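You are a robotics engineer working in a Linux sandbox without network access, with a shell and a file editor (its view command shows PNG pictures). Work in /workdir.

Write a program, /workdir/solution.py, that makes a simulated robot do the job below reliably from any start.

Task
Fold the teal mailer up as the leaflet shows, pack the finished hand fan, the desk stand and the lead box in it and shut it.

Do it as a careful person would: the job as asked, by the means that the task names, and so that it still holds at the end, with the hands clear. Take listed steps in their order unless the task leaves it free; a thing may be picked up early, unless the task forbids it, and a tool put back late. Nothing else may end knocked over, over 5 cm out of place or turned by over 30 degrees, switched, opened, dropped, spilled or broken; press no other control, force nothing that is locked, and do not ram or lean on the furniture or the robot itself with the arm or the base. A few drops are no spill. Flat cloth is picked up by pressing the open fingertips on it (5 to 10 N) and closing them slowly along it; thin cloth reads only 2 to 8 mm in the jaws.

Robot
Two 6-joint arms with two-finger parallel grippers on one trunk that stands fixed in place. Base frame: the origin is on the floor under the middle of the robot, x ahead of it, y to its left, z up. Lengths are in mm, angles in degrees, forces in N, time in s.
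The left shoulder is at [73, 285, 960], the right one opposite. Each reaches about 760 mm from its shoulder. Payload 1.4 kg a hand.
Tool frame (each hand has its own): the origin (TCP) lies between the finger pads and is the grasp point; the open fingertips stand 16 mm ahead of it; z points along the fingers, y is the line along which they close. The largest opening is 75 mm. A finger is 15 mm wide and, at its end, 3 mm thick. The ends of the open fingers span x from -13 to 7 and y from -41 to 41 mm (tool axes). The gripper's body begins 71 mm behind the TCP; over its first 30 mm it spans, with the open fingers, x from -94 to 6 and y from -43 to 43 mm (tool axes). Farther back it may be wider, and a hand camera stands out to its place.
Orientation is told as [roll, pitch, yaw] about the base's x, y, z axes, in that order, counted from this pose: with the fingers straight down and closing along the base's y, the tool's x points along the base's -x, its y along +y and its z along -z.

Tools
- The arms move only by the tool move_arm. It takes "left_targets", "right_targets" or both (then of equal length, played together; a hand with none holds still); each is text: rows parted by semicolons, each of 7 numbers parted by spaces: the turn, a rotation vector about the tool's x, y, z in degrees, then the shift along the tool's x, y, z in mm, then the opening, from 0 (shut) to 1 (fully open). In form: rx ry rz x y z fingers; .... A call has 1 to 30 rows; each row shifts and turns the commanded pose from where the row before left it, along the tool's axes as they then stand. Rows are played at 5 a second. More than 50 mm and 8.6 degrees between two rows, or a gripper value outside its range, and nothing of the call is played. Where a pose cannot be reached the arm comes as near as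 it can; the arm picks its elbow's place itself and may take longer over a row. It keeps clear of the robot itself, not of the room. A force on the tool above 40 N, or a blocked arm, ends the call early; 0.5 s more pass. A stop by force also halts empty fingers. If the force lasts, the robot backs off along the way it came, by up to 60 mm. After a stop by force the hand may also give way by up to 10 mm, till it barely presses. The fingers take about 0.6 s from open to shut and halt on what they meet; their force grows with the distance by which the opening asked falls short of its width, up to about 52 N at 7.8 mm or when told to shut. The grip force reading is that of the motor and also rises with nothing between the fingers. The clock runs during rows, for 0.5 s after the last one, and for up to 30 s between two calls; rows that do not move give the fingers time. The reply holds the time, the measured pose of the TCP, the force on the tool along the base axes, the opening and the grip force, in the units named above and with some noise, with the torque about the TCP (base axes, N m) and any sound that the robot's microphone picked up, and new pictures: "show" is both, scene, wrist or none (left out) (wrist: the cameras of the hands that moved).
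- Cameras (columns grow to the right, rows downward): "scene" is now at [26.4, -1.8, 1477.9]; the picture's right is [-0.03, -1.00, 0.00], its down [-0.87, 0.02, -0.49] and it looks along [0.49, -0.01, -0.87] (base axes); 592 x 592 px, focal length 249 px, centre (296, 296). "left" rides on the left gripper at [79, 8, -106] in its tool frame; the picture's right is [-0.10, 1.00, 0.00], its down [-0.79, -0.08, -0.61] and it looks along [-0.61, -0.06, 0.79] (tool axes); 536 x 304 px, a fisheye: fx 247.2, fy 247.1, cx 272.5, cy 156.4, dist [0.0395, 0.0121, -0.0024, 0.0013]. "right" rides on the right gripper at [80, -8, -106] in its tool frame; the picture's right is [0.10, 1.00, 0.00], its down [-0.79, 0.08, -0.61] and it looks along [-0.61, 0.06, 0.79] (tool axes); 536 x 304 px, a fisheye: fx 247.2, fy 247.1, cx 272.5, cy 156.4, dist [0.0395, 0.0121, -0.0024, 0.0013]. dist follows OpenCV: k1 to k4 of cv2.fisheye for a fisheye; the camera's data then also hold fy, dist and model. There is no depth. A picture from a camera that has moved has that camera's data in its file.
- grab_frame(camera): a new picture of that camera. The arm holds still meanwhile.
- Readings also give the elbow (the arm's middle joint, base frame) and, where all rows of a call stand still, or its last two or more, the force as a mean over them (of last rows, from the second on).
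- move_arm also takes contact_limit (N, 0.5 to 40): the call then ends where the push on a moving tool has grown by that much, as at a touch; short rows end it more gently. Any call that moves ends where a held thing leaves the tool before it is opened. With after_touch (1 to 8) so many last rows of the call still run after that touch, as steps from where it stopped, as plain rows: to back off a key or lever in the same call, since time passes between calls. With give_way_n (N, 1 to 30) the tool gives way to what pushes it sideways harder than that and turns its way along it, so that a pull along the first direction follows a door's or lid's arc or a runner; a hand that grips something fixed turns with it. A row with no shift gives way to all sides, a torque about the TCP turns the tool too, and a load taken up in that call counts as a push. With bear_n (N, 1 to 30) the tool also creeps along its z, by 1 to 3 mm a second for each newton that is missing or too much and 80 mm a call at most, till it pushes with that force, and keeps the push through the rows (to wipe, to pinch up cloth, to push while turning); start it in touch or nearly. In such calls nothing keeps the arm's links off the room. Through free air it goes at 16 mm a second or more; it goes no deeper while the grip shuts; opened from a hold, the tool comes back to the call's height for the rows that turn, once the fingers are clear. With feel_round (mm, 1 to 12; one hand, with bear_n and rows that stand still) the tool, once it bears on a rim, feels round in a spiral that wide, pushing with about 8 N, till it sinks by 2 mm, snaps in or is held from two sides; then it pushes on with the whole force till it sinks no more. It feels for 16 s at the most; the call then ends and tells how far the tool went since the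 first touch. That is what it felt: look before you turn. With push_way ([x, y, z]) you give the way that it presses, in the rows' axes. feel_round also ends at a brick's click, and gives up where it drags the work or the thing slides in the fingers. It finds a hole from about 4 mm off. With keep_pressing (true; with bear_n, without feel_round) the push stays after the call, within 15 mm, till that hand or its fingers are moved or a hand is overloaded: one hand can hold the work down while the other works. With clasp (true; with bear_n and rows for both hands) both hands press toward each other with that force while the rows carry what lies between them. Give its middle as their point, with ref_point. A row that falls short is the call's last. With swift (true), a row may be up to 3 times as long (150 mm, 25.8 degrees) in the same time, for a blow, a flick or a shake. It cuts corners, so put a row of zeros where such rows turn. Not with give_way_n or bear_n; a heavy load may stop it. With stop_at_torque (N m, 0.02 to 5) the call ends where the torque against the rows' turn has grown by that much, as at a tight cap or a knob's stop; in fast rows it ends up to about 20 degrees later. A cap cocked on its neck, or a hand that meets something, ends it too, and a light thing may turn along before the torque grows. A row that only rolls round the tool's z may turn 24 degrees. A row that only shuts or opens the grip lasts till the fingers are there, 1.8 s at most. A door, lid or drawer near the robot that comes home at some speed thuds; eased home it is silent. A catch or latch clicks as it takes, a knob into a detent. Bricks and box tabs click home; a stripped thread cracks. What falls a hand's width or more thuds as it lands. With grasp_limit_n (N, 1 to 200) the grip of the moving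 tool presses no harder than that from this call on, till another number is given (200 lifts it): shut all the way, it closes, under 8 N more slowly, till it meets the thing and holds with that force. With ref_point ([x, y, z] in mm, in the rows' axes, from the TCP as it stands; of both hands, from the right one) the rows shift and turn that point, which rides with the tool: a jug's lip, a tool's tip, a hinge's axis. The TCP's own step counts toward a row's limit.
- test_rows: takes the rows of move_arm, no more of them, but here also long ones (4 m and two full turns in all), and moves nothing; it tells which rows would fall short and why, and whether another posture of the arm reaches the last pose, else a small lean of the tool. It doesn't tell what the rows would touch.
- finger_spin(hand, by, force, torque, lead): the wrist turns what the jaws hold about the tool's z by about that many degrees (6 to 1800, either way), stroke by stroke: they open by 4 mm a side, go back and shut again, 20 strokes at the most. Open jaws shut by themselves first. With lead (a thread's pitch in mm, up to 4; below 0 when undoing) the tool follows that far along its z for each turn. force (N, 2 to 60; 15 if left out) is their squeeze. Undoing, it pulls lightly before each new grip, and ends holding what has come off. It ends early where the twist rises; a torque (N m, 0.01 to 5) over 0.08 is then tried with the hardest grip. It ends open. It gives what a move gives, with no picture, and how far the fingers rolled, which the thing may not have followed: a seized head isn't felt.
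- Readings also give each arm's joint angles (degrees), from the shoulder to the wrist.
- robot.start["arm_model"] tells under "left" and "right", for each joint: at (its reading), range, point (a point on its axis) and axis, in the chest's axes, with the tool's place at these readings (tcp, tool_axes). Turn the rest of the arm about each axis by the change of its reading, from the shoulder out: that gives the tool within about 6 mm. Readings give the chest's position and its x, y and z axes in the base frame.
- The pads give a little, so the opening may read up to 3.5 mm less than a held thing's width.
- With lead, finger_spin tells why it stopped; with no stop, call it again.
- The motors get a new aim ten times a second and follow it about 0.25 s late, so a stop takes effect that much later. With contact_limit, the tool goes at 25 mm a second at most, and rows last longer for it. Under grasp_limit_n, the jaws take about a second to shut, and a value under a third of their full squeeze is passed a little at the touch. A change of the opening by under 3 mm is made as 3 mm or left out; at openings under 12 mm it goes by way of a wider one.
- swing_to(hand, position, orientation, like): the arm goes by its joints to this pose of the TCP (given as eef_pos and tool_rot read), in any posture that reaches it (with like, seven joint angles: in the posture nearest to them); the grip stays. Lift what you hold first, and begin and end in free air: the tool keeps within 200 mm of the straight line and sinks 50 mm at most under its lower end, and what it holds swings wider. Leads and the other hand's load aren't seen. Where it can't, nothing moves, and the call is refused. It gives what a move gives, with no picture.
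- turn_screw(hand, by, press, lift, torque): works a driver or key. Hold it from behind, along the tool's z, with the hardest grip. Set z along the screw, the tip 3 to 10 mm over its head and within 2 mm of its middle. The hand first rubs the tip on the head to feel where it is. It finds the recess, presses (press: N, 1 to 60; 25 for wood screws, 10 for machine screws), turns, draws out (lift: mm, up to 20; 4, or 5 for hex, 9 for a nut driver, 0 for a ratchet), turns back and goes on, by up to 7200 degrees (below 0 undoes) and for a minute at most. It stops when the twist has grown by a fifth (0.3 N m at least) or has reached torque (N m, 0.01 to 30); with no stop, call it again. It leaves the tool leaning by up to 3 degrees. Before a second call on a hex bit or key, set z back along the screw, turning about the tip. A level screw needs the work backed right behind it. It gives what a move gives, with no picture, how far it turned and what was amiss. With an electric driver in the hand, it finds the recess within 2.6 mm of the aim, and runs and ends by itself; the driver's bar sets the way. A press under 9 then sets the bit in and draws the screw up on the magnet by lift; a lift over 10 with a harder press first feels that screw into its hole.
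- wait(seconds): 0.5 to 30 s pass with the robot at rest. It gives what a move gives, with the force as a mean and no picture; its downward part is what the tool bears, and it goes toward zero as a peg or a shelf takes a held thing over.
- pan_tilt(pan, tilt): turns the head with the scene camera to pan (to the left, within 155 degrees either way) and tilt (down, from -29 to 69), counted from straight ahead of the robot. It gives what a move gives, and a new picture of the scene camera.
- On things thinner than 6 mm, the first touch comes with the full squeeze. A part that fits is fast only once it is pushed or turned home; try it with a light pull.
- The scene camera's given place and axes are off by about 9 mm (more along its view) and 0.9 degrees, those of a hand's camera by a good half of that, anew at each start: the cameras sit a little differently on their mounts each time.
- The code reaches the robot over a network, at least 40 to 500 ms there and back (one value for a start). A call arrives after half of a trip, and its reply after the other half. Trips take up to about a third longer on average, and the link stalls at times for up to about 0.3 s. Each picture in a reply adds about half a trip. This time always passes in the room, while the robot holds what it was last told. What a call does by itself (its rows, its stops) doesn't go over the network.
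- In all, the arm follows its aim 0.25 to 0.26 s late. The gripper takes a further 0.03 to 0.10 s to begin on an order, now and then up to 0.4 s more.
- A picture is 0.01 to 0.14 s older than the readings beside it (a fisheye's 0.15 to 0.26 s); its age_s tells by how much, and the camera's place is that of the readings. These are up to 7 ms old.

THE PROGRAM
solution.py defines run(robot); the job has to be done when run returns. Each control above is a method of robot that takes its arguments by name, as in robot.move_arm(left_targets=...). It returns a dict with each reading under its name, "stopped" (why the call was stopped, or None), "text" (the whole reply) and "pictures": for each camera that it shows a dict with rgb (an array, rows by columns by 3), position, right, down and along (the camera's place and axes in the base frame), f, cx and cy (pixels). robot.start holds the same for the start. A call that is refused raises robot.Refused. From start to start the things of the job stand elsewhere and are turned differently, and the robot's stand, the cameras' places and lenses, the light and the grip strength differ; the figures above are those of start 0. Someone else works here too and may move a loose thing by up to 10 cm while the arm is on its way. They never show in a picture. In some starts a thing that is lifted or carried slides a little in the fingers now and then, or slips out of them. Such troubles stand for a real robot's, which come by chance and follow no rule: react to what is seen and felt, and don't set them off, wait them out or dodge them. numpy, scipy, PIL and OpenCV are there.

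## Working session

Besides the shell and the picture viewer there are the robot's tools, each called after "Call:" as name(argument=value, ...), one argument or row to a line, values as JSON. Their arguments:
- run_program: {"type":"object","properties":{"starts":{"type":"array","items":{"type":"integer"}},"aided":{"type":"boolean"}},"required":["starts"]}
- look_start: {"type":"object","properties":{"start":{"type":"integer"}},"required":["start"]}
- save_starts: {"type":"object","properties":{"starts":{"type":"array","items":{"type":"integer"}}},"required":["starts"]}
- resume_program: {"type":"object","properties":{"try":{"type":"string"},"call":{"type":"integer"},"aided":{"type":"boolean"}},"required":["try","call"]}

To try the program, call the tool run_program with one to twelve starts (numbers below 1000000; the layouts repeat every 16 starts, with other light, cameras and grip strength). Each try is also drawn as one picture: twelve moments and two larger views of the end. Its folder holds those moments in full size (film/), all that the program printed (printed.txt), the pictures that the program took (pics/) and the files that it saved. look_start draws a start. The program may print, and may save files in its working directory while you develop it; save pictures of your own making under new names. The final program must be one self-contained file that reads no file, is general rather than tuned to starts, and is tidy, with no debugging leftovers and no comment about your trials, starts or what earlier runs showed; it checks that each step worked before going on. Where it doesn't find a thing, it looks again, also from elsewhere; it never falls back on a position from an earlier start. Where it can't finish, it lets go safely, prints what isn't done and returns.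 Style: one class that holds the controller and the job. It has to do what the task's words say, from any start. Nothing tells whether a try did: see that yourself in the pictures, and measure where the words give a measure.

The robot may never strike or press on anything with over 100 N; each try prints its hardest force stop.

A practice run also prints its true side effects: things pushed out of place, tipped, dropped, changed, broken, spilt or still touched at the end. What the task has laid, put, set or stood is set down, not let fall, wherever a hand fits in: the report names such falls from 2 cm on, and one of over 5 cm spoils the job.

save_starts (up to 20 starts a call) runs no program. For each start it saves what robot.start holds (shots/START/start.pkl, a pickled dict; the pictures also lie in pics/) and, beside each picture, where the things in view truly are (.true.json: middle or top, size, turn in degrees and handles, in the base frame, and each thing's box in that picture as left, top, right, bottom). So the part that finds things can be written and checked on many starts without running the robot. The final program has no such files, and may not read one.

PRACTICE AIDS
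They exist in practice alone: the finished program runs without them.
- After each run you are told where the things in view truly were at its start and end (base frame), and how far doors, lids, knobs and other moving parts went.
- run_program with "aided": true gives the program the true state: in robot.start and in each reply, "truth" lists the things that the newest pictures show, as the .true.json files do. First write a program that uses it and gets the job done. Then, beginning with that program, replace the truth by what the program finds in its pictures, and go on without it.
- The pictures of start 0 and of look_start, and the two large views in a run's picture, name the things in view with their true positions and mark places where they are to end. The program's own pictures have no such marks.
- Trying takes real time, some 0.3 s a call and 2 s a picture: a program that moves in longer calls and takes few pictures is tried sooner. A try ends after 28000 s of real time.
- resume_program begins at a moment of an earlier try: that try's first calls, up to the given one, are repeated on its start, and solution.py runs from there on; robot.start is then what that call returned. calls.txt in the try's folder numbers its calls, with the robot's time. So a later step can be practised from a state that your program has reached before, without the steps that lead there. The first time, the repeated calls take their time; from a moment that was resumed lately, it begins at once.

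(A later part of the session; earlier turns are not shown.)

View /workdir/view/a.png

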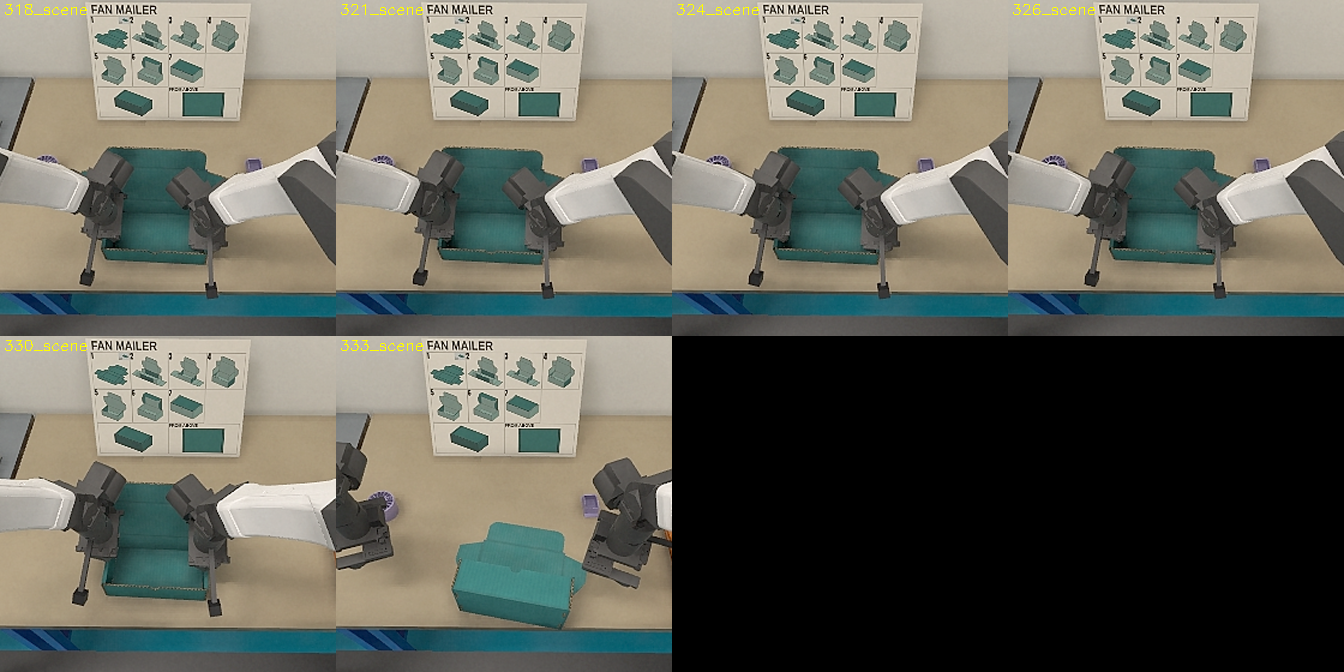

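```bash
cd /workdir; wc -l dev/g*.py dev/dbg.py; cat dev/g0.py dev/g1.py
```

```text
  312 dev/g0.py
  364 dev/g1.py
  230 dev/g2.py
  173 dev/g3.py
  199 dev/g4.py
  145 dev/g5.py
  121 dev/g6.py
   51 dev/g7.py
   16 dev/geo.py
   87 dev/dbg.py
 1698 total
"""Fold the teal mailer, pack the fan, the desk stand and the lead box in it, and shut it.

Lengths are in mm and angles in degrees.  The box frame has its origin on the table under the
middle of the mailer's floor, x toward the lid, y to the left and z up.
"""
import itertools
import math
import re

import cv2
import numpy as np
from scipy.ndimage import map_coordinates
from scipy.spatial.transform import Rotation

HANDS = ('left', 'right')
SIDE = {'left': 1, 'right': -1}
OTHER = {'left': 'right', 'right': 'left'}
X, Y, Z = np.eye(3)
TIP, OUTER_TIP = (0, 0, 16), (0, 37.5, 16)                   # spots of the left tool
HAND_CORNERS = np.array([(-95, -45, -50), (-95, 45, -50), (93, 0, -106), (-73, 0, -150)])
BODY = (875, 900), (195, 135)                                # how far ahead the robot's trunk ends, by height
DOWN = np.diag([-1.0, 1.0, -1.0])
CHEST = np.array([60, 0, 960.0])
TABLE = 740.0
CARD = 3.0
FRONT_CREASE = np.array([-64, 0, 1.5])

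JOINT_RANGE = np.array([[-148, 173], [-88, 118], [2, 175], [-88, 88], [2, 178], [-118, 118]], float)
STIFFNESS = np.radians([75, 75, 75, 14, 12, 10])            # N m per degree
FRICTION = np.array([[0.27, 0.2, 0.15, 1.1, 0.75, 0.9],      # degrees that a moving joint trails,
                     [0, 0.26, 0.32, 1.0, 0, 0]])           # and how that grows with its load
SAG = np.array([0, 0.17, -0.09, 0.75, 0.6, 1.9])            # of the links below their motors, degrees per N m
PLAY = np.array([0.48, 0.1, 0.12, 0.52, 0.5, 0.71])          # the share of a motor's lag that its link adds

# One half of the flat blank's outline, from the thumb notch round to the middle of the tuck flap.
OUTLINE = [(-128.3, 10), (-128.3, 109.8), (-125.8, 109.8), (-125.8, 144), (-112, 170), (-70, 170),
           (-65.5, 170), (-65.5, 179.5), (-61.5, 179.5), (-59, 249), (59, 249), (61.5, 179.5),
           (65.5, 179.5), (65.5, 170), (70, 170), (112, 170), (125.8, 144), (125.8, 109.8),
           (129, 109.8), (129, 101.7), (133, 101.7), (137.5, 116), (147, 131), (165, 147.5),
           (185, 158), (228, 158), (249, 101.7), (253.7, 101.7), (253.7, 98), (297, 98), (308, 93),
           (312, 83), (312, 0)]
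BLANK = np.array(OUTLINE + [(x, -y) for x, y in OUTLINE[-2::-1]], float)

FAN, STAND, LEAD_BOX = 'hand fan', 'desk stand', 'lead box'
TAKER = {FAN: 'left', STAND: 'right', LEAD_BOX: 'right'}
WIDTH = {FAN: 42, STAND: 36, LEAD_BOX: 36}                   # where they are held
SQUEEZE = {FAN: 35, STAND: 18, LEAD_BOX: 18}
LIFT = 42                                                    # how high they are carried over the table

CELL = 4.0                                                   # of the maps of the table
GROUND = np.stack(np.broadcast_arrays(np.arange(-60, 980, CELL)[:, None], np.arange(-700, 700, CELL), TABLE), -1)


class Failed(Exception):
    """A step of the job could not be done."""


def vec(*values):
    return np.array(values, float)


def unit(v):
    return np.asarray(v, float) / np.linalg.norm(v)


def turn(axis, degrees):
    return Rotation.from_rotvec(unit(axis) * math.radians(degrees)).as_matrix()


def from_rotvec(degrees):
    return Rotation.from_rotvec(np.radians(degrees)).as_matrix()


def to_rotvec(matrix):
    return np.degrees(Rotation.from_matrix(matrix).as_rotvec())


def sind(degrees):
    return math.sin(math.radians(degrees))


def cosd(degrees):
    return math.cos(math.radians(degrees))


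def slant(tilt, toward=0.0):
    """The lean of a hand that is tilted outward and then swung round toward the robot."""
    return tilt * cosd(toward), tilt * sind(toward), -toward


def leaning(out, near=0.0, yaw=0.0):
    """The left tool's axes when it leans outward and toward the robot, with its camera turned outward."""
    return from_rotvec(vec(-out, -near, 0)) @ turn(Z, -yaw) @ DOWN


def forward(hand, q):
    """The TCP's place and axes at these six joint angles, and the Jacobian there (m, rad)."""
    s = SIDE[hand]
    points = np.array([[60, 0, 960], [80, 0, 960], [80, 0, 1224], [325, 0, 1284], [399, 0, 1284],
                       [399, 0, 1284]], float) + 300 * s * Y
    axes = np.array([-s * Z, Y, Y, Y, s * Z, -s * X])
    turns = from_rotvec(axes * (q - vec(0, 0, 90, 0, 90, 0))[:, None])
    R, p = np.eye(3), np.zeros(3)
    for i in range(6):
        shift = points[i] - turns[i] @ points[i]
        points[i], axes[i] = R @ points[i] + p, R @ axes[i]
        p, R = R @ shift + p, R @ turns[i]
    p = R @ vec(565.3, 300 * s, 1240) + p
    return p, R @ np.column_stack([-Z, Y, X]), np.vstack([np.cross(axes, p - points).T / 1000, axes.T])


def inverse(hand, p, R):
    """The six joint angles for a pose of the TCP, or None where it is out of reach."""
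    s = SIDE[hand]
    wrist = p - 166.3 * R[:, 2] - 44 * R[:, 0] - vec(60, 300 * s, 960)
    yaw = math.atan2(wrist[1], wrist[0])
    ahead, across = vec(math.cos(yaw), math.sin(yaw), 0), vec(-math.sin(yaw), math.cos(yaw), 0)
    pitch = math.atan2(-R[2, 2], R[:, 2] @ ahead)
    link = ahead * math.cos(pitch) - Z * math.sin(pitch)
    reach, height = (wrist - 74 * link) @ ahead - 20, (wrist - 74 * link)[2]
    upper, fore, span = 264.0, math.hypot(245, 60), math.hypot(reach, height)
    if not upper - fore < span < upper + fore:
        return None
    lift = math.atan2(height, reach) + math.acos((upper ** 2 + span ** 2 - fore ** 2) / (2 * upper * span))
    slope = math.atan2(height - upper * math.sin(lift), reach - upper * math.cos(lift)) - math.atan2(60, 245)
    level = np.cross(across, link)
    roll = math.atan2(R[:, 0] @ np.cross(R[:, 2], level), R[:, 0] @ level)
    swing = math.asin(np.clip(R[:, 2] @ across, -1, 1))
    bend = (pitch + slope + math.pi) % (2 * math.pi) - math.pi
    return np.degrees([-s * yaw, math.pi / 2 - lift, lift - slope, bend, math.pi / 2 + s * swing, -s * roll])


def slack(hand, p, R):
    """How many degrees the nearest joint is from the end of its range at a pose."""
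    q = inverse(hand, p, R)
    if q is None:
        return -99.0
    return float(min((q - JOINT_RANGE[:, 0]).min(), (JOINT_RANGE[:, 1] - q).min(), q[2] - 22))


def within_reach(hand, p, R):
    """This pose, or the nearest one that the arm reaches by leaning the tool about its fingertips."""
    across = np.cross(Z, p - vec(60, 300 * SIDE[hand], 0))
    for lean in sorted(range(-40, 41, 2), key=abs):
        leaned = turn(across, lean) @ R
        place = p + 16 * (R - leaned)[:, 2]
        if slack(hand, place, leaned) > 3:
            return place, leaned
    raise Failed(f'the {hand} hand cannot reach {np.round(p)}')


def project(picture, place, axes, points):
    """Pixels of points for a camera at this place, with these axes (right, down, along)."""
    d = (points - place) @ axes
    if 'dist' not in picture:
        return d[..., :2] / np.maximum(d[..., 2:], 1.0) * picture['f'] + vec(picture['cx'], picture['cy'])
    r = np.hypot(d[..., 0], d[..., 1]) + 1e-9
    t = np.arctan2(r, d[..., 2])
    bent = t * np.polyval([*picture['dist'][::-1], 1], np.minimum(t, 1.5) ** 2)
    return d[..., :2] * (bent / r)[..., None] * vec(picture['f'], picture['fy']) + vec(picture['cx'], picture['cy'])


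def sample(image, pixels):
    return map_coordinates(image, [pixels[..., 1] - 0.5, pixels[..., 0] - 0.5], order=1, cval=np.nan)


def colours(picture):
    """How teal, how bright and how blue each pixel is."""
    r, g, b = np.moveaxis(cv2.GaussianBlur(picture['rgb'].astype(np.float32), (0, 0), 0.7), -1, 0)
    return (g - r) / (g + r + 20), (r + g + b) / 3, (b - g) / (b + g + 20)


def camera_axes(picture):
    u, _, v = np.linalg.svd(np.column_stack([picture['right'], picture['down'], picture['along']]))
    return u @ v


def along_polygon(corners, spacing):
    """Points along a polygon's longer sides, and the sides' directions there."""
    points, ways = [], []
    for a, b in zip(corners[:-1], corners[1:]):
        count = int(np.linalg.norm(b - a) / spacing - 0.4)
        points += [a + (b - a) * (i + 0.5) / count for i in range(count)]
        ways += [unit(b - a)] * max(count, 0)
    return np.array(points), np.array(ways)


def prism(outline, low=0.0, high=CARD):
    return np.array([(x, y, z) for z in (low, high) for x, y in outline], float)


def block(x0, x1, y0, y1, low=0.0, high=CARD):
    return prism([(x0, y0), (x1, y0), (x1, y1), (x0, y1)], low, high)


def panel_list():
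    """Each panel's name, the panel that it hangs on, a point of its crease, the crease's axis and its shape."""
    flap = [(253.7, 98), (297, 98), (308, 93), (312, 83)]
    ear = prism([(67, 109.8), (125.8, 109.8), (125.8, 144), (112, 170), (67, 170)])
    wing = prism([(133, 101.7), (137.5, 116), (147, 131), (165, 147.5), (185, 158), (228, 158), (249, 101.7)])
    panels = [('floor', None, (64, 0), Y, block(-64, 64, -113.3, 113.3)),
              ('front', 'floor', (-64, 0), Y, block(-128.3, -64, -109.8, 109.8)),
              ('back', 'floor', (64, 0), -Y, block(64, 129, -109.8, 109.8)),
              ('lid', 'back', (129, 0), -Y, block(129, 253.7, -101.7, 101.7)),
              ('flap', 'lid', (253.7, 0), -Y, prism(flap + [(x, -y) for x, y in flap[::-1]]))]
    for hand, s in SIDE.items():
        panels += [(f'{hand}_{name}', parent, (0, s * y), s * X, shape * (1, s, 1)) for name, parent, y, shape in (
            ('front_ear', 'front', 109.8, ear * (-1, 1, 1)), ('back_ear', 'back', 109.8, ear),
            ('outer', 'floor', 113.3, block(-65.5, 65.5, 113.3, 178.3)),
            ('top', hand + '_outer', 178.3, block(-61.5, 61.5, 178.3, 185)),
            ('inner', hand + '_top', 185, block(-60, 60, 185, 249)), ('wing', 'lid', 101.7, wing))]
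    return panels


PANELS = panel_list()

# The things as convex solids; the fan's x points to the end of its handle.
SHAPES = {FAN: [prism([(35 * cosd(a) - 52.5, 35 * sind(a)) for a in range(0, 360, 30)], 0, 44)]
          + [block(x, x + 36, -21, 21, 0, 28) for x in (-20.5, 15.5, 51.5)],
          STAND: [block(-34, 34, -19, 19), block(-25, 25, -18, 18, 0, 26)],
          LEAD_BOX: [block(-37.5, 37.5, -18, 18, 0, 22)]}


def folded(angles):
    """The mailer's panels in the box frame; the floor's angle tips it about the back wall's crease."""
    frames, solids = {None: (np.zeros(3), np.eye(3))}, []
    turns = from_rotvec([axis * angles.get(name, 0.0) for name, _, _, axis, _ in PANELS])
    for (name, parent, crease, _, shape), T in zip(PANELS, turns):
        (p, R), crease = frames[parent], vec(*crease, CARD / 2)
        p, R = frames[name] = p + R @ (crease - T @ crease), R @ T
        solids.append(shape @ R.T + p)
    return solids


def placed(solids, place, axes):
    return [solid @ axes.T + place for solid in solids]


def paint(outlines, shape):
    """A mask of the convex hulls of these sets of (column, row) points."""
    mask = np.zeros(shape, np.uint8)
    for outline in outlines:
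        points = np.round((np.clip(outline, -3000, 3000) - 0.5) * 16).astype(np.int32)
        cv2.fillConvexPoly(mask, cv2.convexHull(points), 1, shift=4)
    return mask


def grown(mask, cells):
    """A mask widened by so many cells, or narrowed where that is below zero."""
    disc = cv2.getStructuringElement(cv2.MORPH_ELLIPSE, (2 * abs(round(cells)) + 1,) * 2)
    return (cv2.dilate if cells > 0 else cv2.erode)(mask.astype(np.uint8), disc) > 0


def footprint(solids):
    """The cells of the table's map that lie under these solids."""
    return paint([(solid - GROUND[0, 0])[:, 1::-1] / CELL + 0.5 for solid in solids], GROUND.shape[:2]) > 0


def stencil(solids, yaw):
    """The footprint of solids round the origin, as a kernel for the table's map."""
    half = int(max(np.abs(solid[:, :2]).max() for solid in solids) * 1.42 / CELL) + 6
    outlines = [solid[:, 1::-1] / CELL + half + 0.5 for solid in placed(solids, 0, turn(Z, yaw))]
    return paint(outlines, (2 * half + 1,) * 2).astype(np.float32)


def best_match(ground, solids, yaws):
    """The score, place and yaw at which solids best cover what is marked on a map, and nothing round it is."""
    best = (-1.0,)
    for yaw in yaws:
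        shape = stencil(solids, yaw)
        score = cv2.filter2D(ground.astype(np.float32), -1, (1.5 * shape - 0.5 * grown(shape, 4)) / shape.sum(),
                             borderType=cv2.BORDER_CONSTANT)
        best = max(best, (score.max(), score.argmax(), yaw))
    return best[0], GROUND.reshape(-1, 3)[best[1]].copy(), float(best[2])


def fit_shape(picture, colour, solids, guess, spread, ignore=None):
    """The parameters at which solids(parameters) cover what has this colour in a picture.

    Also gives the share of the shape that shows in that colour, and the share that is belied.
    """
    fine, coarse = (3, 1) if picture['name'] == 'scene' else (1, 2)
    share, known = picture[colour]
    pixels = project(picture, *picture['view'], np.vstack(solids(guess)))
    size = np.array(known.shape[::-1])
    low = np.clip(pixels.min(0) - 28 * coarse, 0, size - 8).astype(int)
    count = np.maximum((np.minimum(pixels.max(0) + 28 * coarse, size) - low) // coarse, 4).astype(int)
    window = np.s_[low[1]:low[1] + count[1] * coarse, low[0]:low[0] + count[0] * coarse]

    def shrunk(image):
        return cv2.resize(image.astype(np.float32), tuple(count), interpolation=cv2.INTER_AREA)

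    def drawn(x):
        parts = solids(x)
        points = (project(picture, *picture['view'], np.vstack(parts)) - low) * fine
        return shrunk(paint(np.split(points, np.cumsum([len(p) for p in parts[:-1]])), count[::-1] * coarse * fine))

    share, known = shrunk(share[window]), shrunk((known if ignore is None else known & ~ignore)[window])
    x = guess
    for blur in (8, 8, 6, 6, 4, 4, 3, 2, 1.5, 1, 1):
        def misses(image):
            return cv2.GaussianBlur(image * known, (0, 0), blur)[::int(blur), ::int(blur)].ravel() * int(blur)

        now, steps = drawn(x), np.diag(spread * (0.06 + 0.03 * blur))
        slope = np.array([misses(drawn(x + step) - drawn(x - step)) for step in steps]) / (0.12 + 0.06 * blur)
        change = np.linalg.solve(slope @ slope.T + 2 * np.eye(len(x)), slope @ misses(share - now) + 2 * (guess - x) / spread)
        x = x + spread * change / max(1.0, np.abs(change).max())
    now = drawn(x)
    near = grown(now > 0.5, 6)
    return x, (now * known * share).sum() / (now.sum() + 1), (np.abs(now - share) * known)[near].sum() / (now.sum() + 1)


class MailerJob:
    def __init__(self, robot):
        self.robot = robot
        self.reading = robot.start
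        self.command = {hand: self.read_pose(hand) for hand in HANDS}
        self.goal = dict(self.command)
        self.opening = {hand: min(1.0, self.reading[hand + '_opening'] / 75) for hand in HANDS}
        self.heading = {hand: np.zeros(6) for hand in HANDS}
        self.push = {hand: np.zeros(3) for hand in HANDS}
        self.trim = {hand: np.zeros(6) for hand in HANDS}
< truncated lines 335-438 >
...nd]
        return (*forward(hand, np.clip(q, JOINT_RANGE[:, 0] + 1, JOINT_RANGE[:, 1] - 1))[:2], opening)

    def play(self, aims, **options):
        """Send commanded poses as rows, halving those that are too long; also tells how many were played."""
        texts, numbers = {hand: [] for hand in aims}, []
        for i in range(len(next(iter(aims.values())))):
            parts = max(max(np.linalg.norm(aims[hand][i][0] - self.command[hand][0]) / 48,
                            np.linalg.norm(to_rotvec(self.command[hand][1].T @ aims[hand][i][1])) / 8.4, 1)
                        for hand in aims)
            parts = math.ceil(parts)
            numbers += [i] * parts
            for hand in aims:
                (p0, R0), (p1, R1, opening) = self.command[hand], aims[hand][i]
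                spin = to_rotvec(R0.T @ R1) / parts
                for k in range(parts):
                    shift = (R0 @ from_rotvec(spin * k)).T @ (p1 - p0) / parts
                    texts[hand].append(' '.join(f'{v:.3f}' for v in (*spin, *shift, opening)))
                self.command[hand] = (p1, R1)
        for first in range(0, len(numbers), 30):
            reply = self.call('move_arm', **{h + '_targets': '; '.join(texts[h][first:first + 30]) for h in aims},
                              **options)
            if reply['stopped'] or 'short' in reply['text']:
                for h in aims:
                    self.command[h], self.goal[h] = self.read_pose(h), self.pose(h)
                    self.push[h], self.trim[h], self.heading[h] = np.zeros(3), np.zeros(6), np.zeros(6)
                for h in set(HANDS) - set(aims) if reply['stopped'] else ():
                    self.command[h] = self.read_pose(h)
                    if self.push[h].any():
                        self.play({h: [self.aim(h, *self.goal[h], self.opening[h], self.push[h] * t) for t in (0.3, 0.7, 1)]})
                row = re.search(r'in row (\d+)', reply['text'])
                played = numbers[min(first + int(row[1]), len(numbers)) - 1] if row else numbers[-1]
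                return dict(reply, stopped=reply['stopped'] or 'fell short'), max(played, 1)
        return reply, numbers[-1] + 1

    def settle(self, *hands, within=1.5, tries=3):
        """Take out what is left of the joints' lag while the hands are in free air."""
        for _ in range(tries):
            late = [h for h in hands if np.linalg.norm(self.pose(h)[0] - self.goal[h][0]) > within]
            if not late:
                return
            for hand in late:
                lag = self.joints_for(hand, *self.goal[hand]) - self.read_joints(hand)
                far = np.abs(lag) > vec(0.08, 0.08, 0.1, 0.2, 0.2, 0.4)
                onward = far & (lag * self.heading[hand] > 0.9 * np.abs(lag))
                self.trim[hand] = np.clip(self.trim[hand] + np.where(onward, lag, 0), -2, 2)
                self.heading[hand] = np.where(far, np.sign(lag), self.heading[hand])
            self.move(**{hand: [()] for hand in late})

    # ------------------------------------------------------------------ frames

    def axes(self):
        return turn(Z, self.yaw)

    def to_base(self, point):
        return self.origin + np.asarray(point, float) @ self.axes().T

    def to_box(self, point):
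        return (point - self.origin) @ self.axes()

    def at(self, point, R, opening=None, push=(0, 0, 0), spot=(0, 0, 16)):
        """The waypoint that puts a spot of the tool at a point of the box frame."""
        R = self.axes() @ R
        return self.to_base(point) - R @ vec(*spot), R, opening, self.axes() @ vec(*push)

    def where(self, hand, spot=(0, 0, 16)):
        p, R = self.pose(hand)
        return self.to_box(p + R @ vec(*spot))

    # ------------------------------------------------------------------ the cameras

    def shot(self, camera, reply=None):
        """A picture, with the camera's calibrated place and axes added to it."""
        reply = reply or self.call('grab_frame', camera=camera)
        picture = dict(reply['pictures'][camera], name=camera)
        picture['teal'], picture['bright'], picture['blue'] = colours(picture)
        place, axes = vec(*picture['position']), camera_axes(picture)
        if camera == 'scene':
            picture['view'] = self.head or (place, axes)
        else:
            (p, R), q = self.read_pose(camera), self.read_joints(camera)
            told = None if self.push[camera].any() else inverse(camera, *self.command[camera])
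            picture['lag'] = self.trail(camera, q) if told is None else np.clip(told - q, -2.4, 2.4)
            picture['joints'], picture['mount'] = q, (R.T @ (place - p), R.T @ axes)
            picture['view'] = self.hand_view(picture, self.error[camera])
        if camera in self.table_colour:
            self.classify(picture)
        return picture

    def hand_view(self, picture, error):
        p, R = self.true_pose(picture['name'], picture['joints'], error, picture['lag'])
        return p + R @ (picture['mount'][0] + error[10:13]), R @ from_rotvec(error[13:]) @ picture['mount'][1]

    def find_blank(self, picture):
        """Place the flat blank by laying its shape over the teal on the table."""
        teal = self.ground_map(picture, (picture['teal'] > 0.12) & (picture['blue'] < 0.09))
        score, self.origin, self.yaw = best_match(teal, folded({}), range(-70, 71, 2))
        return score > 0.7

    def fit_blank(self, picture):
        """The camera's place and axes in the box frame, from the flat blank's outline.

        Also gives the weight matrix of that estimate; None where too little of the outline shows.
        """
        points, ways = along_polygon(np.c_[BLANK, np.full(len(BLANK), CARD)], 6)
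        outward = np.cross(Z, ways)
        place, axes = self.to_box(picture['view'][0]), self.axes().T @ picture['view'][1]
        spread = vec(20, 20, 20, 5, 5, 5) if picture['name'] != 'scene' else vec(15, 15, 15, 2, 2, 2)

        def pixels(x, p):
            return project(picture, place + x[:3], from_rotvec(x[3:]) @ axes, p)

        x = np.zeros(6)
        for reach in (30, 25, 20, 12, 8, 5, 4, 3) if picture['name'] != 'scene' else (8, 5, 3, 3):
            uv = pixels(x, points)
            normal = (pixels(x, points + ways) - uv)[:, ::-1] * vec(1, -1)
            normal /= np.linalg.norm(normal, axis=1)[:, None]
            normal *= np.sign(np.sum(normal * (pixels(x, points + outward) - uv), 1))[:, None]
            s = np.arange(-reach - 3, reach + 3.1, 0.5)
            line = uv[:, None] + s[None, :, None] * normal[:, None]
            teal, bright = sample(picture['teal'], line), sample(picture['bright'], line)
            border = (teal[:, :-12] > 0.13) & (teal[:, 12:] < 0.04) & (bright[:, 12:] > 0.9 * bright[:, :-12])
            drop = np.nan_to_num(np.where(border, teal[:, 4:-8] - teal[:, 8:-4], 0))
            drop *= np.exp(-0.5 * (s[6:-6] / reach) ** 2)
            good = drop.max(1) > 0.03
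            if good.sum() < 40:
                return None
            first = drop.argmax(1)[good]
            across = np.take_along_axis(teal[good], first[:, None] + np.arange(13), 1)
            share = np.clip((across - across[:, -1:]) / (across[:, :1] - across[:, -1:]), 0, 1).sum(1)
            found = uv[good] + (s[first] + 0.5 * share - 0.25)[:, None] * normal[good]
            prior = (reach / 3 / spread) ** 2
            for _ in range(4):
                miss = np.array([np.sum((pixels(x + 0.01 * d, points[good]) - found) * normal[good], 1)
                                 for d in np.vstack([np.zeros(6), np.eye(6)])])
                slope, weight = (miss[1:] - miss[0]) / 0.01, 1 / (1 + (4 * miss[0] / reach) ** 2)
                information = (slope * weight) @ slope.T + np.diag(prior)
                x = x - np.linalg.solve(information, slope @ (weight * miss[0]) + prior * x)
        if np.median(np.abs(miss[0])) > 0.8:
            return None
        return place + x[:3], from_rotvec(x[3:]) @ axes, information

    @staticmethod
    def find_fingertips(pictures):
        """The pixels of the two open fingertips: the ends of what is dark in all of the pictures."""
        green = np.percentile([p['rgb'][..., 1] for p in pictures], 70, axis=0).astype(np.float32)
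        green = cv2.resize(cv2.GaussianBlur(green, (0, 0), 0.6), None, fx=4, fy=4, interpolation=cv2.INTER_CUBIC)
        tips = []
        for sign in (-1, 1):
            u, v = np.round(4 * project(pictures[0], *pictures[0]['mount'], vec(7, 39 * sign, 16))).astype(int)
            window = green[v - 100:v + 200, u - 130:u + 130]
            dark = window < (np.percentile(window, 3) + np.percentile(window, 65)) / 2
            _, labels = cv2.connectedComponents(dark.astype(np.uint8))
            finger = np.bincount(labels[-1][labels[-1] > 0], minlength=1).argmax()
            rows, columns = np.nonzero((labels == finger) & dark)
            if not len(rows) or rows.min() == 0:
                return None
            tips.append(vec(columns[rows < rows.min() + 6].mean() + 0.5 + u - 130, rows.min() + v - 100) / 4)
        return np.array(tips)

    def solve_calibration(self, sights, tips):
        """Fit both arms' misreadings, their cameras' mounts and the blank's place to the sights."""
        spread = vec(0.7, 0.4, 0.4, 3, 1.6, 1.8, 1.6, 1.6, 1.6, 0.35, 4, 4.5, 5, 0.5, 0.4, 0.4)
        usual = vec(0, 0.16, 0.06, 0.96, 0, 0, -0.7, 0, -1.4, -1, 0, 0, 0, 0, 0, 0)
        weights = []
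        for picture, fit in sights:
            loose = np.diag(vec(7, 7, 8, 0.7, 0.7, 0.7) ** 2)
            if picture['name'] != 'scene':
                J = forward(picture['name'], picture['joints'])[2]
                lever = np.cross(J[3:].T, (picture['view'][0] - forward(picture['name'], picture['joints'])[0]) / 1000).T
                J = np.vstack([self.axes().T @ (J[:3] + lever) * 17.45, self.axes().T @ J[3:]]) * vec(.05, .07, .06, .35, .22, .25)
                loose = J @ J.T + np.diag(vec(0.4, 0.4, 0.4, 0.05, 0.05, 0.05) ** 2)
            weights.append(np.linalg.cholesky(np.linalg.inv(np.linalg.inv(fit[2]) + loose)).T)

        def misses(x):
            errors = {'left': x[:16], 'right': x[16:32]}
            origin, axes = vec(x[32], x[33], TABLE), turn(Z, x[34])
            out = []
            for (picture, fit), weight in zip(sights, weights):
                hand = picture['name']
                place, view = picture['view'] if hand == 'scene' else self.hand_view(picture, errors[hand])
                out.append(weight @ np.r_[(place - origin) @ axes - fit[0], to_rotvec(axes.T @ view @ fit[1].T)])
            for hand, error in errors.items():
                home = forward(hand, inverse(hand, vec(350, 320 * SIDE[hand], 850), DOWN))[2][:3] * 17.45
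                out.append((error - usual + np.r_[np.zeros(6), home @ error[:6], np.zeros(7)]) / spread)
                picture = next(p for p, _ in sights if p['name'] == hand)
                place, view = picture['mount'][0] + error[10:13], from_rotvec(error[13:]) @ picture['mount'][1]
                out.append((project(picture, place, view, np.array([[7, -39, 16], [7, 39, 16]])) - tips[hand]).ravel() / 0.5)
            return np.concatenate(out)

        x = np.r_[self.error['left'], self.error['right'], self.origin[:2], self.yaw]
        for _ in range(4):
            miss = misses(x)
            slope = np.array([misses(x + 0.01 * d) - miss for d in np.eye(len(x))]) / 0.01
            trust = 1 / (1 + (miss / 4) ** 2) if _ > 0 else 1
            x = x - np.linalg.solve((slope * trust) @ slope.T, slope @ (trust * miss))
        self.error = {'left': x[:16], 'right': x[16:32]}
        self.origin, self.yaw = vec(x[32], x[33], TABLE), x[34]
        return misses(x)

    @staticmethod
    def round_blank(picture, fit):
        """The colours of the table just outside the flat blank."""
        points, ways = along_polygon(np.c_[BLANK, np.zeros(len(BLANK))], 10)
        pixels = project(picture, *fit[:2], points + 22 * np.cross(Z, ways))
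        found = np.nan_to_num([sample(layer.astype(float), pixels) for layer in np.moveaxis(picture['rgb'], -1, 0)]).T
        return found[(found[:, 0] > 1.05 * found[:, 2]) & (found[:, 0] > 70)]

    def park(self, *hands):
        self.move(**{hand: [(vec(240, 430 * SIDE[hand], 960), DOWN, 1.0, np.zeros(3))] for hand in hands}, step=45)

    def view_poses(self, hand, count=8):
        """Poses, as unlike each other as can be, from which a hand's camera sees most of the flat blank."""
        picture, mirror, poses = self.shot(hand), vec(1, SIDE[hand], 1), []
        outline = self.to_base(along_polygon(np.c_[BLANK, np.zeros(len(BLANK))], 12)[0])
        for x, y, *lean in itertools.product((350, 440, 530), (40, 220), (0, 30, 60), (-15, 10, 35), (-30, 20, 70)):
            R = leaning(*lean) * mirror * mirror[:, None]
            p = vec(x, y, TABLE + 125) * mirror
            pixels = project(picture, p + R @ picture['mount'][0], R @ picture['mount'][1], outline)
            if (slack(hand, p, R) > 12 and ((p + HAND_CORNERS @ R.T).min(0) > (215, -999, TABLE + 80)).all()
                    and ((pixels > 10) & (pixels < (526, 294))).all(1).mean() > 0.5):
                poses.append((inverse(hand, p, R) * (2, 2, 1.5, 1, 1, 0.6), p, R))
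        chosen = poses[len(poses) // 2:][:1]
        while len(chosen) < min(count, len(poses)):
            chosen.append(max(poses, key=lambda pose: min(np.linalg.norm(pose[0] - other[0]) for other in chosen)))
        return [pose[1:] for pose in sorted(chosen, key=lambda pose: pose[0][5])]

    def calibrate(self):
        """Find the blank and use it as the target that calibrates the arms and all three cameras."""
        for hand in HANDS:
            self.swing(hand, vec(240, 430 * SIDE[hand], 960), DOWN)
        scene = self.shot('scene', self.call('pan_tilt', pan=0, tilt=58))
        if not self.find_blank(scene):
            raise Failed('the mailer was not found')
        sights, tips = [(scene, self.fit_blank(scene))], {}
        for hand in HANDS:
            pictures = []
            for p, R in self.view_poses(hand):
                self.travel(hand, (p, R, 1.0), (p, R), step=45)
                pictures.append(self.shot(hand))
            self.rise(hand)
            self.park(hand)
            tips[hand] = self.find_fingertips(pictures)
            sights += [(p, fit) for p in pictures for fit in [self.fit_blank(p)] if fit]
        miss = self.solve_calibration(sights, tips)
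        self.head = self.to_base(sights[0][1][0]), self.axes() @ sights[0][1][1]
        self.goal = {hand: self.pose(hand) for hand in HANDS}
        for camera in ('scene', *HANDS):
            self.table_colour[camera] = np.median(np.vstack([self.round_blank(*s) for s in sights if s[0]['name'] == camera]), 0)
        self.debug('calibrated', ''.join(p['name'][0] for p, _ in sights), np.round(np.std(miss), 2), np.round(np.abs(miss).max(), 2), self.origin, self.yaw)
```

```bash
cd /workdir; cat dev/g2.py
```

```text
    # ------------------------------------------------------------------ hand poses in the box frame

    def way(self, hand, point, lean, opening=None, push=(0, 0, 0), spot=TIP):
        """A waypoint that is told as for the left hand, and mirrored for the right one.

        The lean is (outward, toward the robot, camera turned outward); the spot of the tool
        comes to the point.
        """
        mirror = vec(1, SIDE[hand], 1)
        R = lean if np.ndim(lean) == 2 else leaning(*lean)
        return self.at(mirror * point, R * mirror * mirror[:, None], opening, mirror * push, mirror * spot)

    def go(self, hand, *points, **options):
        return self.move(**{hand: [self.way(hand, *point) for point in points]}, **options)

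    def hold(self, hand, point, lean, force=11):
        """Press the box's floor down with the shut fingertips."""
        x, y = point
        self.go(hand, ((x, y + 40, 100), lean, 0), step=40)
        self.land(hand, (x, y, 3), lean, 0, TIP)
        self.go(hand, ((x, y, 3), lean, 0, (0, 0, -force)), step=6)
        self.held = hand, (x, y), lean, force

    def let_go(self):
        hand, (x, y), lean, _ = self.held
        self.go(hand, ((x, y, 3), lean), ((x, y + 40, 100), lean), step=35)
        self.held = None

    def land(self, hand, point, lean, opening, spot, force=4):
        """Bring a spot of the tool down on what lies at a point, slowly at the end."""
        point, free = vec(*point), (0, 0, 0)
        self.go(hand, (point + 28 * Z, lean, opening, free, spot), step=22)
        self.go(hand, (point + 11 * Z, lean, opening, free, spot), step=9)
        self.go(hand, (point, lean, opening, (0, 0, -force), spot), step=3.5)

    def pry_wing(self, hand, lean, force):
        """Bend a flat wing by a fingertip that presses on its cut edge, so that it stays a little off the table."""
        def way(a, push, beyond=0.0):
            return vec(206, 101.7, 0) + (56.3 + beyond) * vec(0, cosd(a), sind(a)), lean, 1, push, OUTER_TIP

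        self.land(hand, way(0, 0, 8)[0], lean, 1, OUTER_TIP, 1.5)
        self.go(hand, way(0, -2.5 * Z, 5), way(0, -force * Y - 2.5 * Z), step=4)
        self.go(hand, *[way(a, -force * (1 - a / 90) * Y + Z * min(a / 8, 1.5)) for a in np.linspace(0, 26, 9)[1:]], step=4)
        self.call('wait', seconds=1)
        self.note_step('pried', hand, OUTER_TIP)
        self.go(hand, way(22, -0.4 * force * Y), way(18, (0, 0, 0), 14), step=6)
        self.note_step('left', hand, OUTER_TIP)

    def scoop_wing(self, hand, lean):
        """Get the outer finger under a wing and raise it between the two."""
        def way(a, push, radius):
            return vec(206, 101.7, 0) + radius * vec(0, cosd(a), sind(a)), lean, 0.4, push, (0, 15, 16)

        self.land(hand, way(0, 0, 65)[0], lean, 0.4, (0, 15, 16), 1.5)
        self.go(hand, way(0, -2 * Z, 59), way(0, -5 * Y - 2 * Z, 54), step=4)
        self.go(hand, *[way(a, (a / 14 - 5) * Y + Z * min(a / 8, 1.5), 54 - a / 4.5) for a in np.linspace(0, 48, 9)[1:]], step=4)
        self.note_step('scooped', hand, (0, 15, 16))

    def carry(self, x, y, yaw, grip):
        """Slide the mailer to a place with both hands, which are on it at the given waypoints."""
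        def spots():
            return np.array([self.to_base(self.where(hand))[:2] for hand in HANDS])

        first, start = spots(), np.r_[self.origin[:2], self.yaw]
        aim = now = start
        for _ in range(3):
            rest = vec(x, y, yaw) - now
            if np.linalg.norm(rest * (1, 1, 3)) < 6:
                break
            ways = {hand: [] for hand in HANDS}
            for *place, self.yaw in np.linspace(aim, aim + rest, 2 + int(abs(rest[2]) / 6))[1:]:
                self.origin = vec(*place, TABLE)
                for hand in HANDS:
                    p, R, opening, push = grip(hand)
                    drag = p - (ways[hand] or [self.goal[hand]])[-1][0]
                    ways[hand].append((p, R, opening, push + 3.5 * drag / (np.linalg.norm(drag) + 2)))
            self.move(**ways, step=10)
            aim, last = aim + rest, spots()
            spin = np.angle(complex(*(last[1] - last[0])) / complex(*(first[1] - first[0])), deg=True)
            now = np.r_[last.mean(0) + turn(Z, spin)[:2, :2] @ (start[:2] - first.mean(0)), start[2] + spin]
            self.debug('carried', now)
        self.origin, self.yaw = vec(*now[:2], TABLE), now[2]
        self.move(**{hand: [grip(hand)] for hand in HANDS}, step=10)

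    def both(self, *points, **options):
        return self.move(**{hand: [self.way(hand, *point) for point in points] for hand in HANDS}, **options)

    def slide_box(self, x, y):
        """Slide the mailer over the table under the shut fingertips of both hands."""
        def way(hand, out, height, force=0):
            lean = turn(Z, -SIDE[hand] * self.yaw) @ leaning(20, 5, 78)
            return self.way(hand, (along[hand], 150 + out, height), lean, 0, -force * Z)

        def both(*points, step):
            self.move(**{hand: [way(hand, *point) for point in points] for hand in HANDS}, step=step)

        most = -15 if self.angles.get('back') else 105
        along = {hand: np.clip(305 - self.to_base((0, 150 * SIDE[hand], 0))[0], -15, most) for hand in HANDS}
        both((50, 110), step=40)
        both((0, 32), step=22)
        both((0, 15), step=9)
        both((0, 3, 5), step=3.5)
        self.carry(x, y, 0, lambda hand: way(hand, 0, 3, 5))
        both((0, 3), (50, 110), step=25)
        self.locate()
        self.note_step('slid', 'left')

    def place_box(self, place):
        """Slide the mailer till it lies at a place, square to the robot."""
        for _ in range(3):
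            if np.linalg.norm(self.origin - place) < 14 and abs(self.yaw) < 4:
                return
            self.slide_box(*place[:2])

    def relax(self, hand):
        """Take the hand's present pose as its goal, so that it no longer pulls."""
        self.move(**{hand: [(*self.pose(hand), None, np.zeros(3))]})

    @staticmethod
    def on_wing(wall, wing, twist, opening=0.0, push=(0, 0, 0), back=0.0, lid=0.0):
        """The waypoint of a hand that has the lid by a wing, at these angles of back wall and wing."""
        R = turn(Z, -twist) @ turn(X, -90) @ DOWN
        point = vec(np.interp(twist, (0, 21), (73, 56)), 101.7, 0) + turn(X, wing) @ ((36 if twist < -5 else 26) * Y - back * R[:, 2])
        T = turn(Y, -wall - lid)
        return vec(64 + 65 * cosd(wall), 0, 1.5 + 65 * sind(wall)) + T @ point, T @ turn(X, wing) @ R, opening, push, (0, 0, 4)

    @staticmethod
    def on_front_wall(wall, opening=0.0, push=(0, 0, 0), back=0.0, tilt=0.0, flat=0.0):
        """The waypoint of a hand that has the front wall, with the floor tilted up about the back wall's crease."""
        R = turn(Y, tilt + wall - 90) @ leaning(33, 0, 90)
        point = vec(64, 0, 1.5) + turn(Y, tilt) @ (vec(-128, 68, 0) + 44 * vec(-cosd(wall - flat), 0, sind(wall - flat)))
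        return point - back * R[:, 2], R, opening, push, (0, 0, 4)

    def pinch(self, point, *hands, widest=6):
        """Shut the fingers at a waypoint, and tell whether card is between them."""
        self.move(**{hand: [self.way(hand, *point)] * 4 for hand in hands}, grasp_limit_n=200)
        if min(self.reading[hand + '_grasp_force'] for hand in hands) < 15:
            self.call('wait', seconds=1)
        return all(1 < self.reading[hand + '_opening'] < widest for hand in hands)

    def take_wing(self, hand):
        """Pry up one of the lid's wings and pinch it."""
        way = self.on_wing
        self.hold(OTHER[hand], (190, 70), (25, 15, 60))
        twist = np.interp(self.origin[0], (315, 385), (-12, -20))
        steep = way(0, 73, twist)[1]
        for force in (10.5, 0, 12, 0, 9, 13):
            self.go(hand, ((197, 170, 70), steep, 1, (0, 0, 0), OUTER_TIP), step=40)
            if force:
                self.pry_wing(hand, steep, force)
            self.scoop_wing(hand, steep)
            self.go(hand, way(0, 58, twist, 0.2, back=14), way(0, 58, twist, 0.2), step=6)
            if self.pinch(way(0, 58, twist), hand):
                self.note_step('pinch', hand)
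                self.let_go()
                return twist
            self.go(hand, way(0, 58, twist, 0.4, back=40), step=15)
            self.locate()
        raise Failed('the wing was missed')

    def lift_lid(self, hand, twist):
        """Raise lid and back wall so far that the wing can be taken anew, with the hand turned for the rest."""
        way = self.on_wing
        self.go(hand, *[way(a, np.interp(a, (20, 45, 65), (58, 45, 32)), twist,
                            push=min(a / 25, 2 + a / 60) * vec(-sind(a), 0, cosd(a))) for a in np.linspace(5, 64, 12)], step=12)
        self.call('wait', seconds=3)
        self.note_step('bw 64', hand)
        self.go(hand, way(45, 33, twist), way(27, 33, twist), *[way(26, 33, twist, 0.4, back=back) for back in (0, 0, 55)], step=14)
        self.angles.update({'back': 21, 'lid': 3, hand + '_wing': 28})

    def pinch_wing(self, hand, twist):
        """Look how the raised lid stands, and pinch its wing."""
        def way(opening=0.0, back=0.0):
            wall, wing, lid = (self.angles[name] for name in ('back', hand + '_wing', 'lid'))
            return self.on_wing(wall, wing, twist, opening, back=back, lid=lid)

        for _ in range(3):
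            self.go(hand, ((110, 270, 160), (45, 10, 20), 0.6), step=35)
            self.locate(back=8, lid=5, **{hand + '_wing': 8})
            self.go(hand, way(0.6, 60), step=35)
            self.go(hand, way(0.6), step=14)
            if self.pinch(way(), hand):
                self.note_step('wing again', hand, cam=1)
                return
            self.go(hand, way(0.6, 60), step=14)
        raise Failed('the wing was missed')

    def bend_back_wall(self, hand, twist, far, back):
        """Bend the back wall by the pinched wing, hold it there, and let it come back."""
        def way(wall, down=0.0, ahead=0.0):
            return self.on_wing(wall, np.interp(wall, (45, 65, 90, 150), (28, 18, 2, -12)), twist,
                                push=ahead * vec(-sind(wall), 0, cosd(wall)) - down * Z, lid=np.interp(wall, (135, 160), (0, -7)))

        for part in np.array_split(np.arange(far, self.angles['back'] + 4, -6)[::-1], 3):
            self.go(hand, *[way(a, np.interp(a, (78, 108), (0, 7)), np.interp(a, (25, 60, 90, 160), (1.5, 4, 5.5, 5))) for a in part], step=12)
            self.note_step(f'bw {part[-1]:.0f}', hand)
        self.call('wait', seconds=5 if far > 120 else 3)
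        self.note_step('held', hand)
        self.go(hand, *[way(a, max(a - 80, 0) / 12) for a in np.linspace(far - 10, back, 5)], step=18)
        self.angles.update({'back': back - 4, 'lid': 4, hand + '_wing': 0 if far > 120 else 20})
        self.note_step('back', hand)

    def hold_floor(self, hand):
        self.hold(hand, (4, 166), (23, 18, -50))

    def raise_back_wall(self, hand):
        """Bend the back wall so far that it springs back to about upright; the hand keeps the wing."""
        twist = self.take_wing(hand)
        self.hold_floor(OTHER[hand])
        self.lift_lid(hand, twist)
        twist = np.interp(self.origin[0], (315, 385), (14, 2))
        self.pinch_wing(hand, twist)
        self.bend_back_wall(hand, twist, 90, 48)
        self.go(hand, *[self.on_wing(48, 26, twist, 0.5, back=back) for back in (0, 0, 60)], step=16)
        if self.origin[0] < self.work[0] - 25:
            self.let_go()
            self.locate(back=10, lid=5, **{hand + '_wing': 10})
            self.note_step('half up', hand)
            self.place_box(self.work)
            self.hold_floor(OTHER[hand])
        self.pinch_wing(hand, 21)
        for _ in range(3):
            self.bend_back_wall(hand, 21, 160, 90)
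            self.locate(back=15, lid=15)
            if self.angles['back'] > 72:
                self.angles.update(back=90, lid=0)
                return
        raise Failed('the back wall does not stay up')
```

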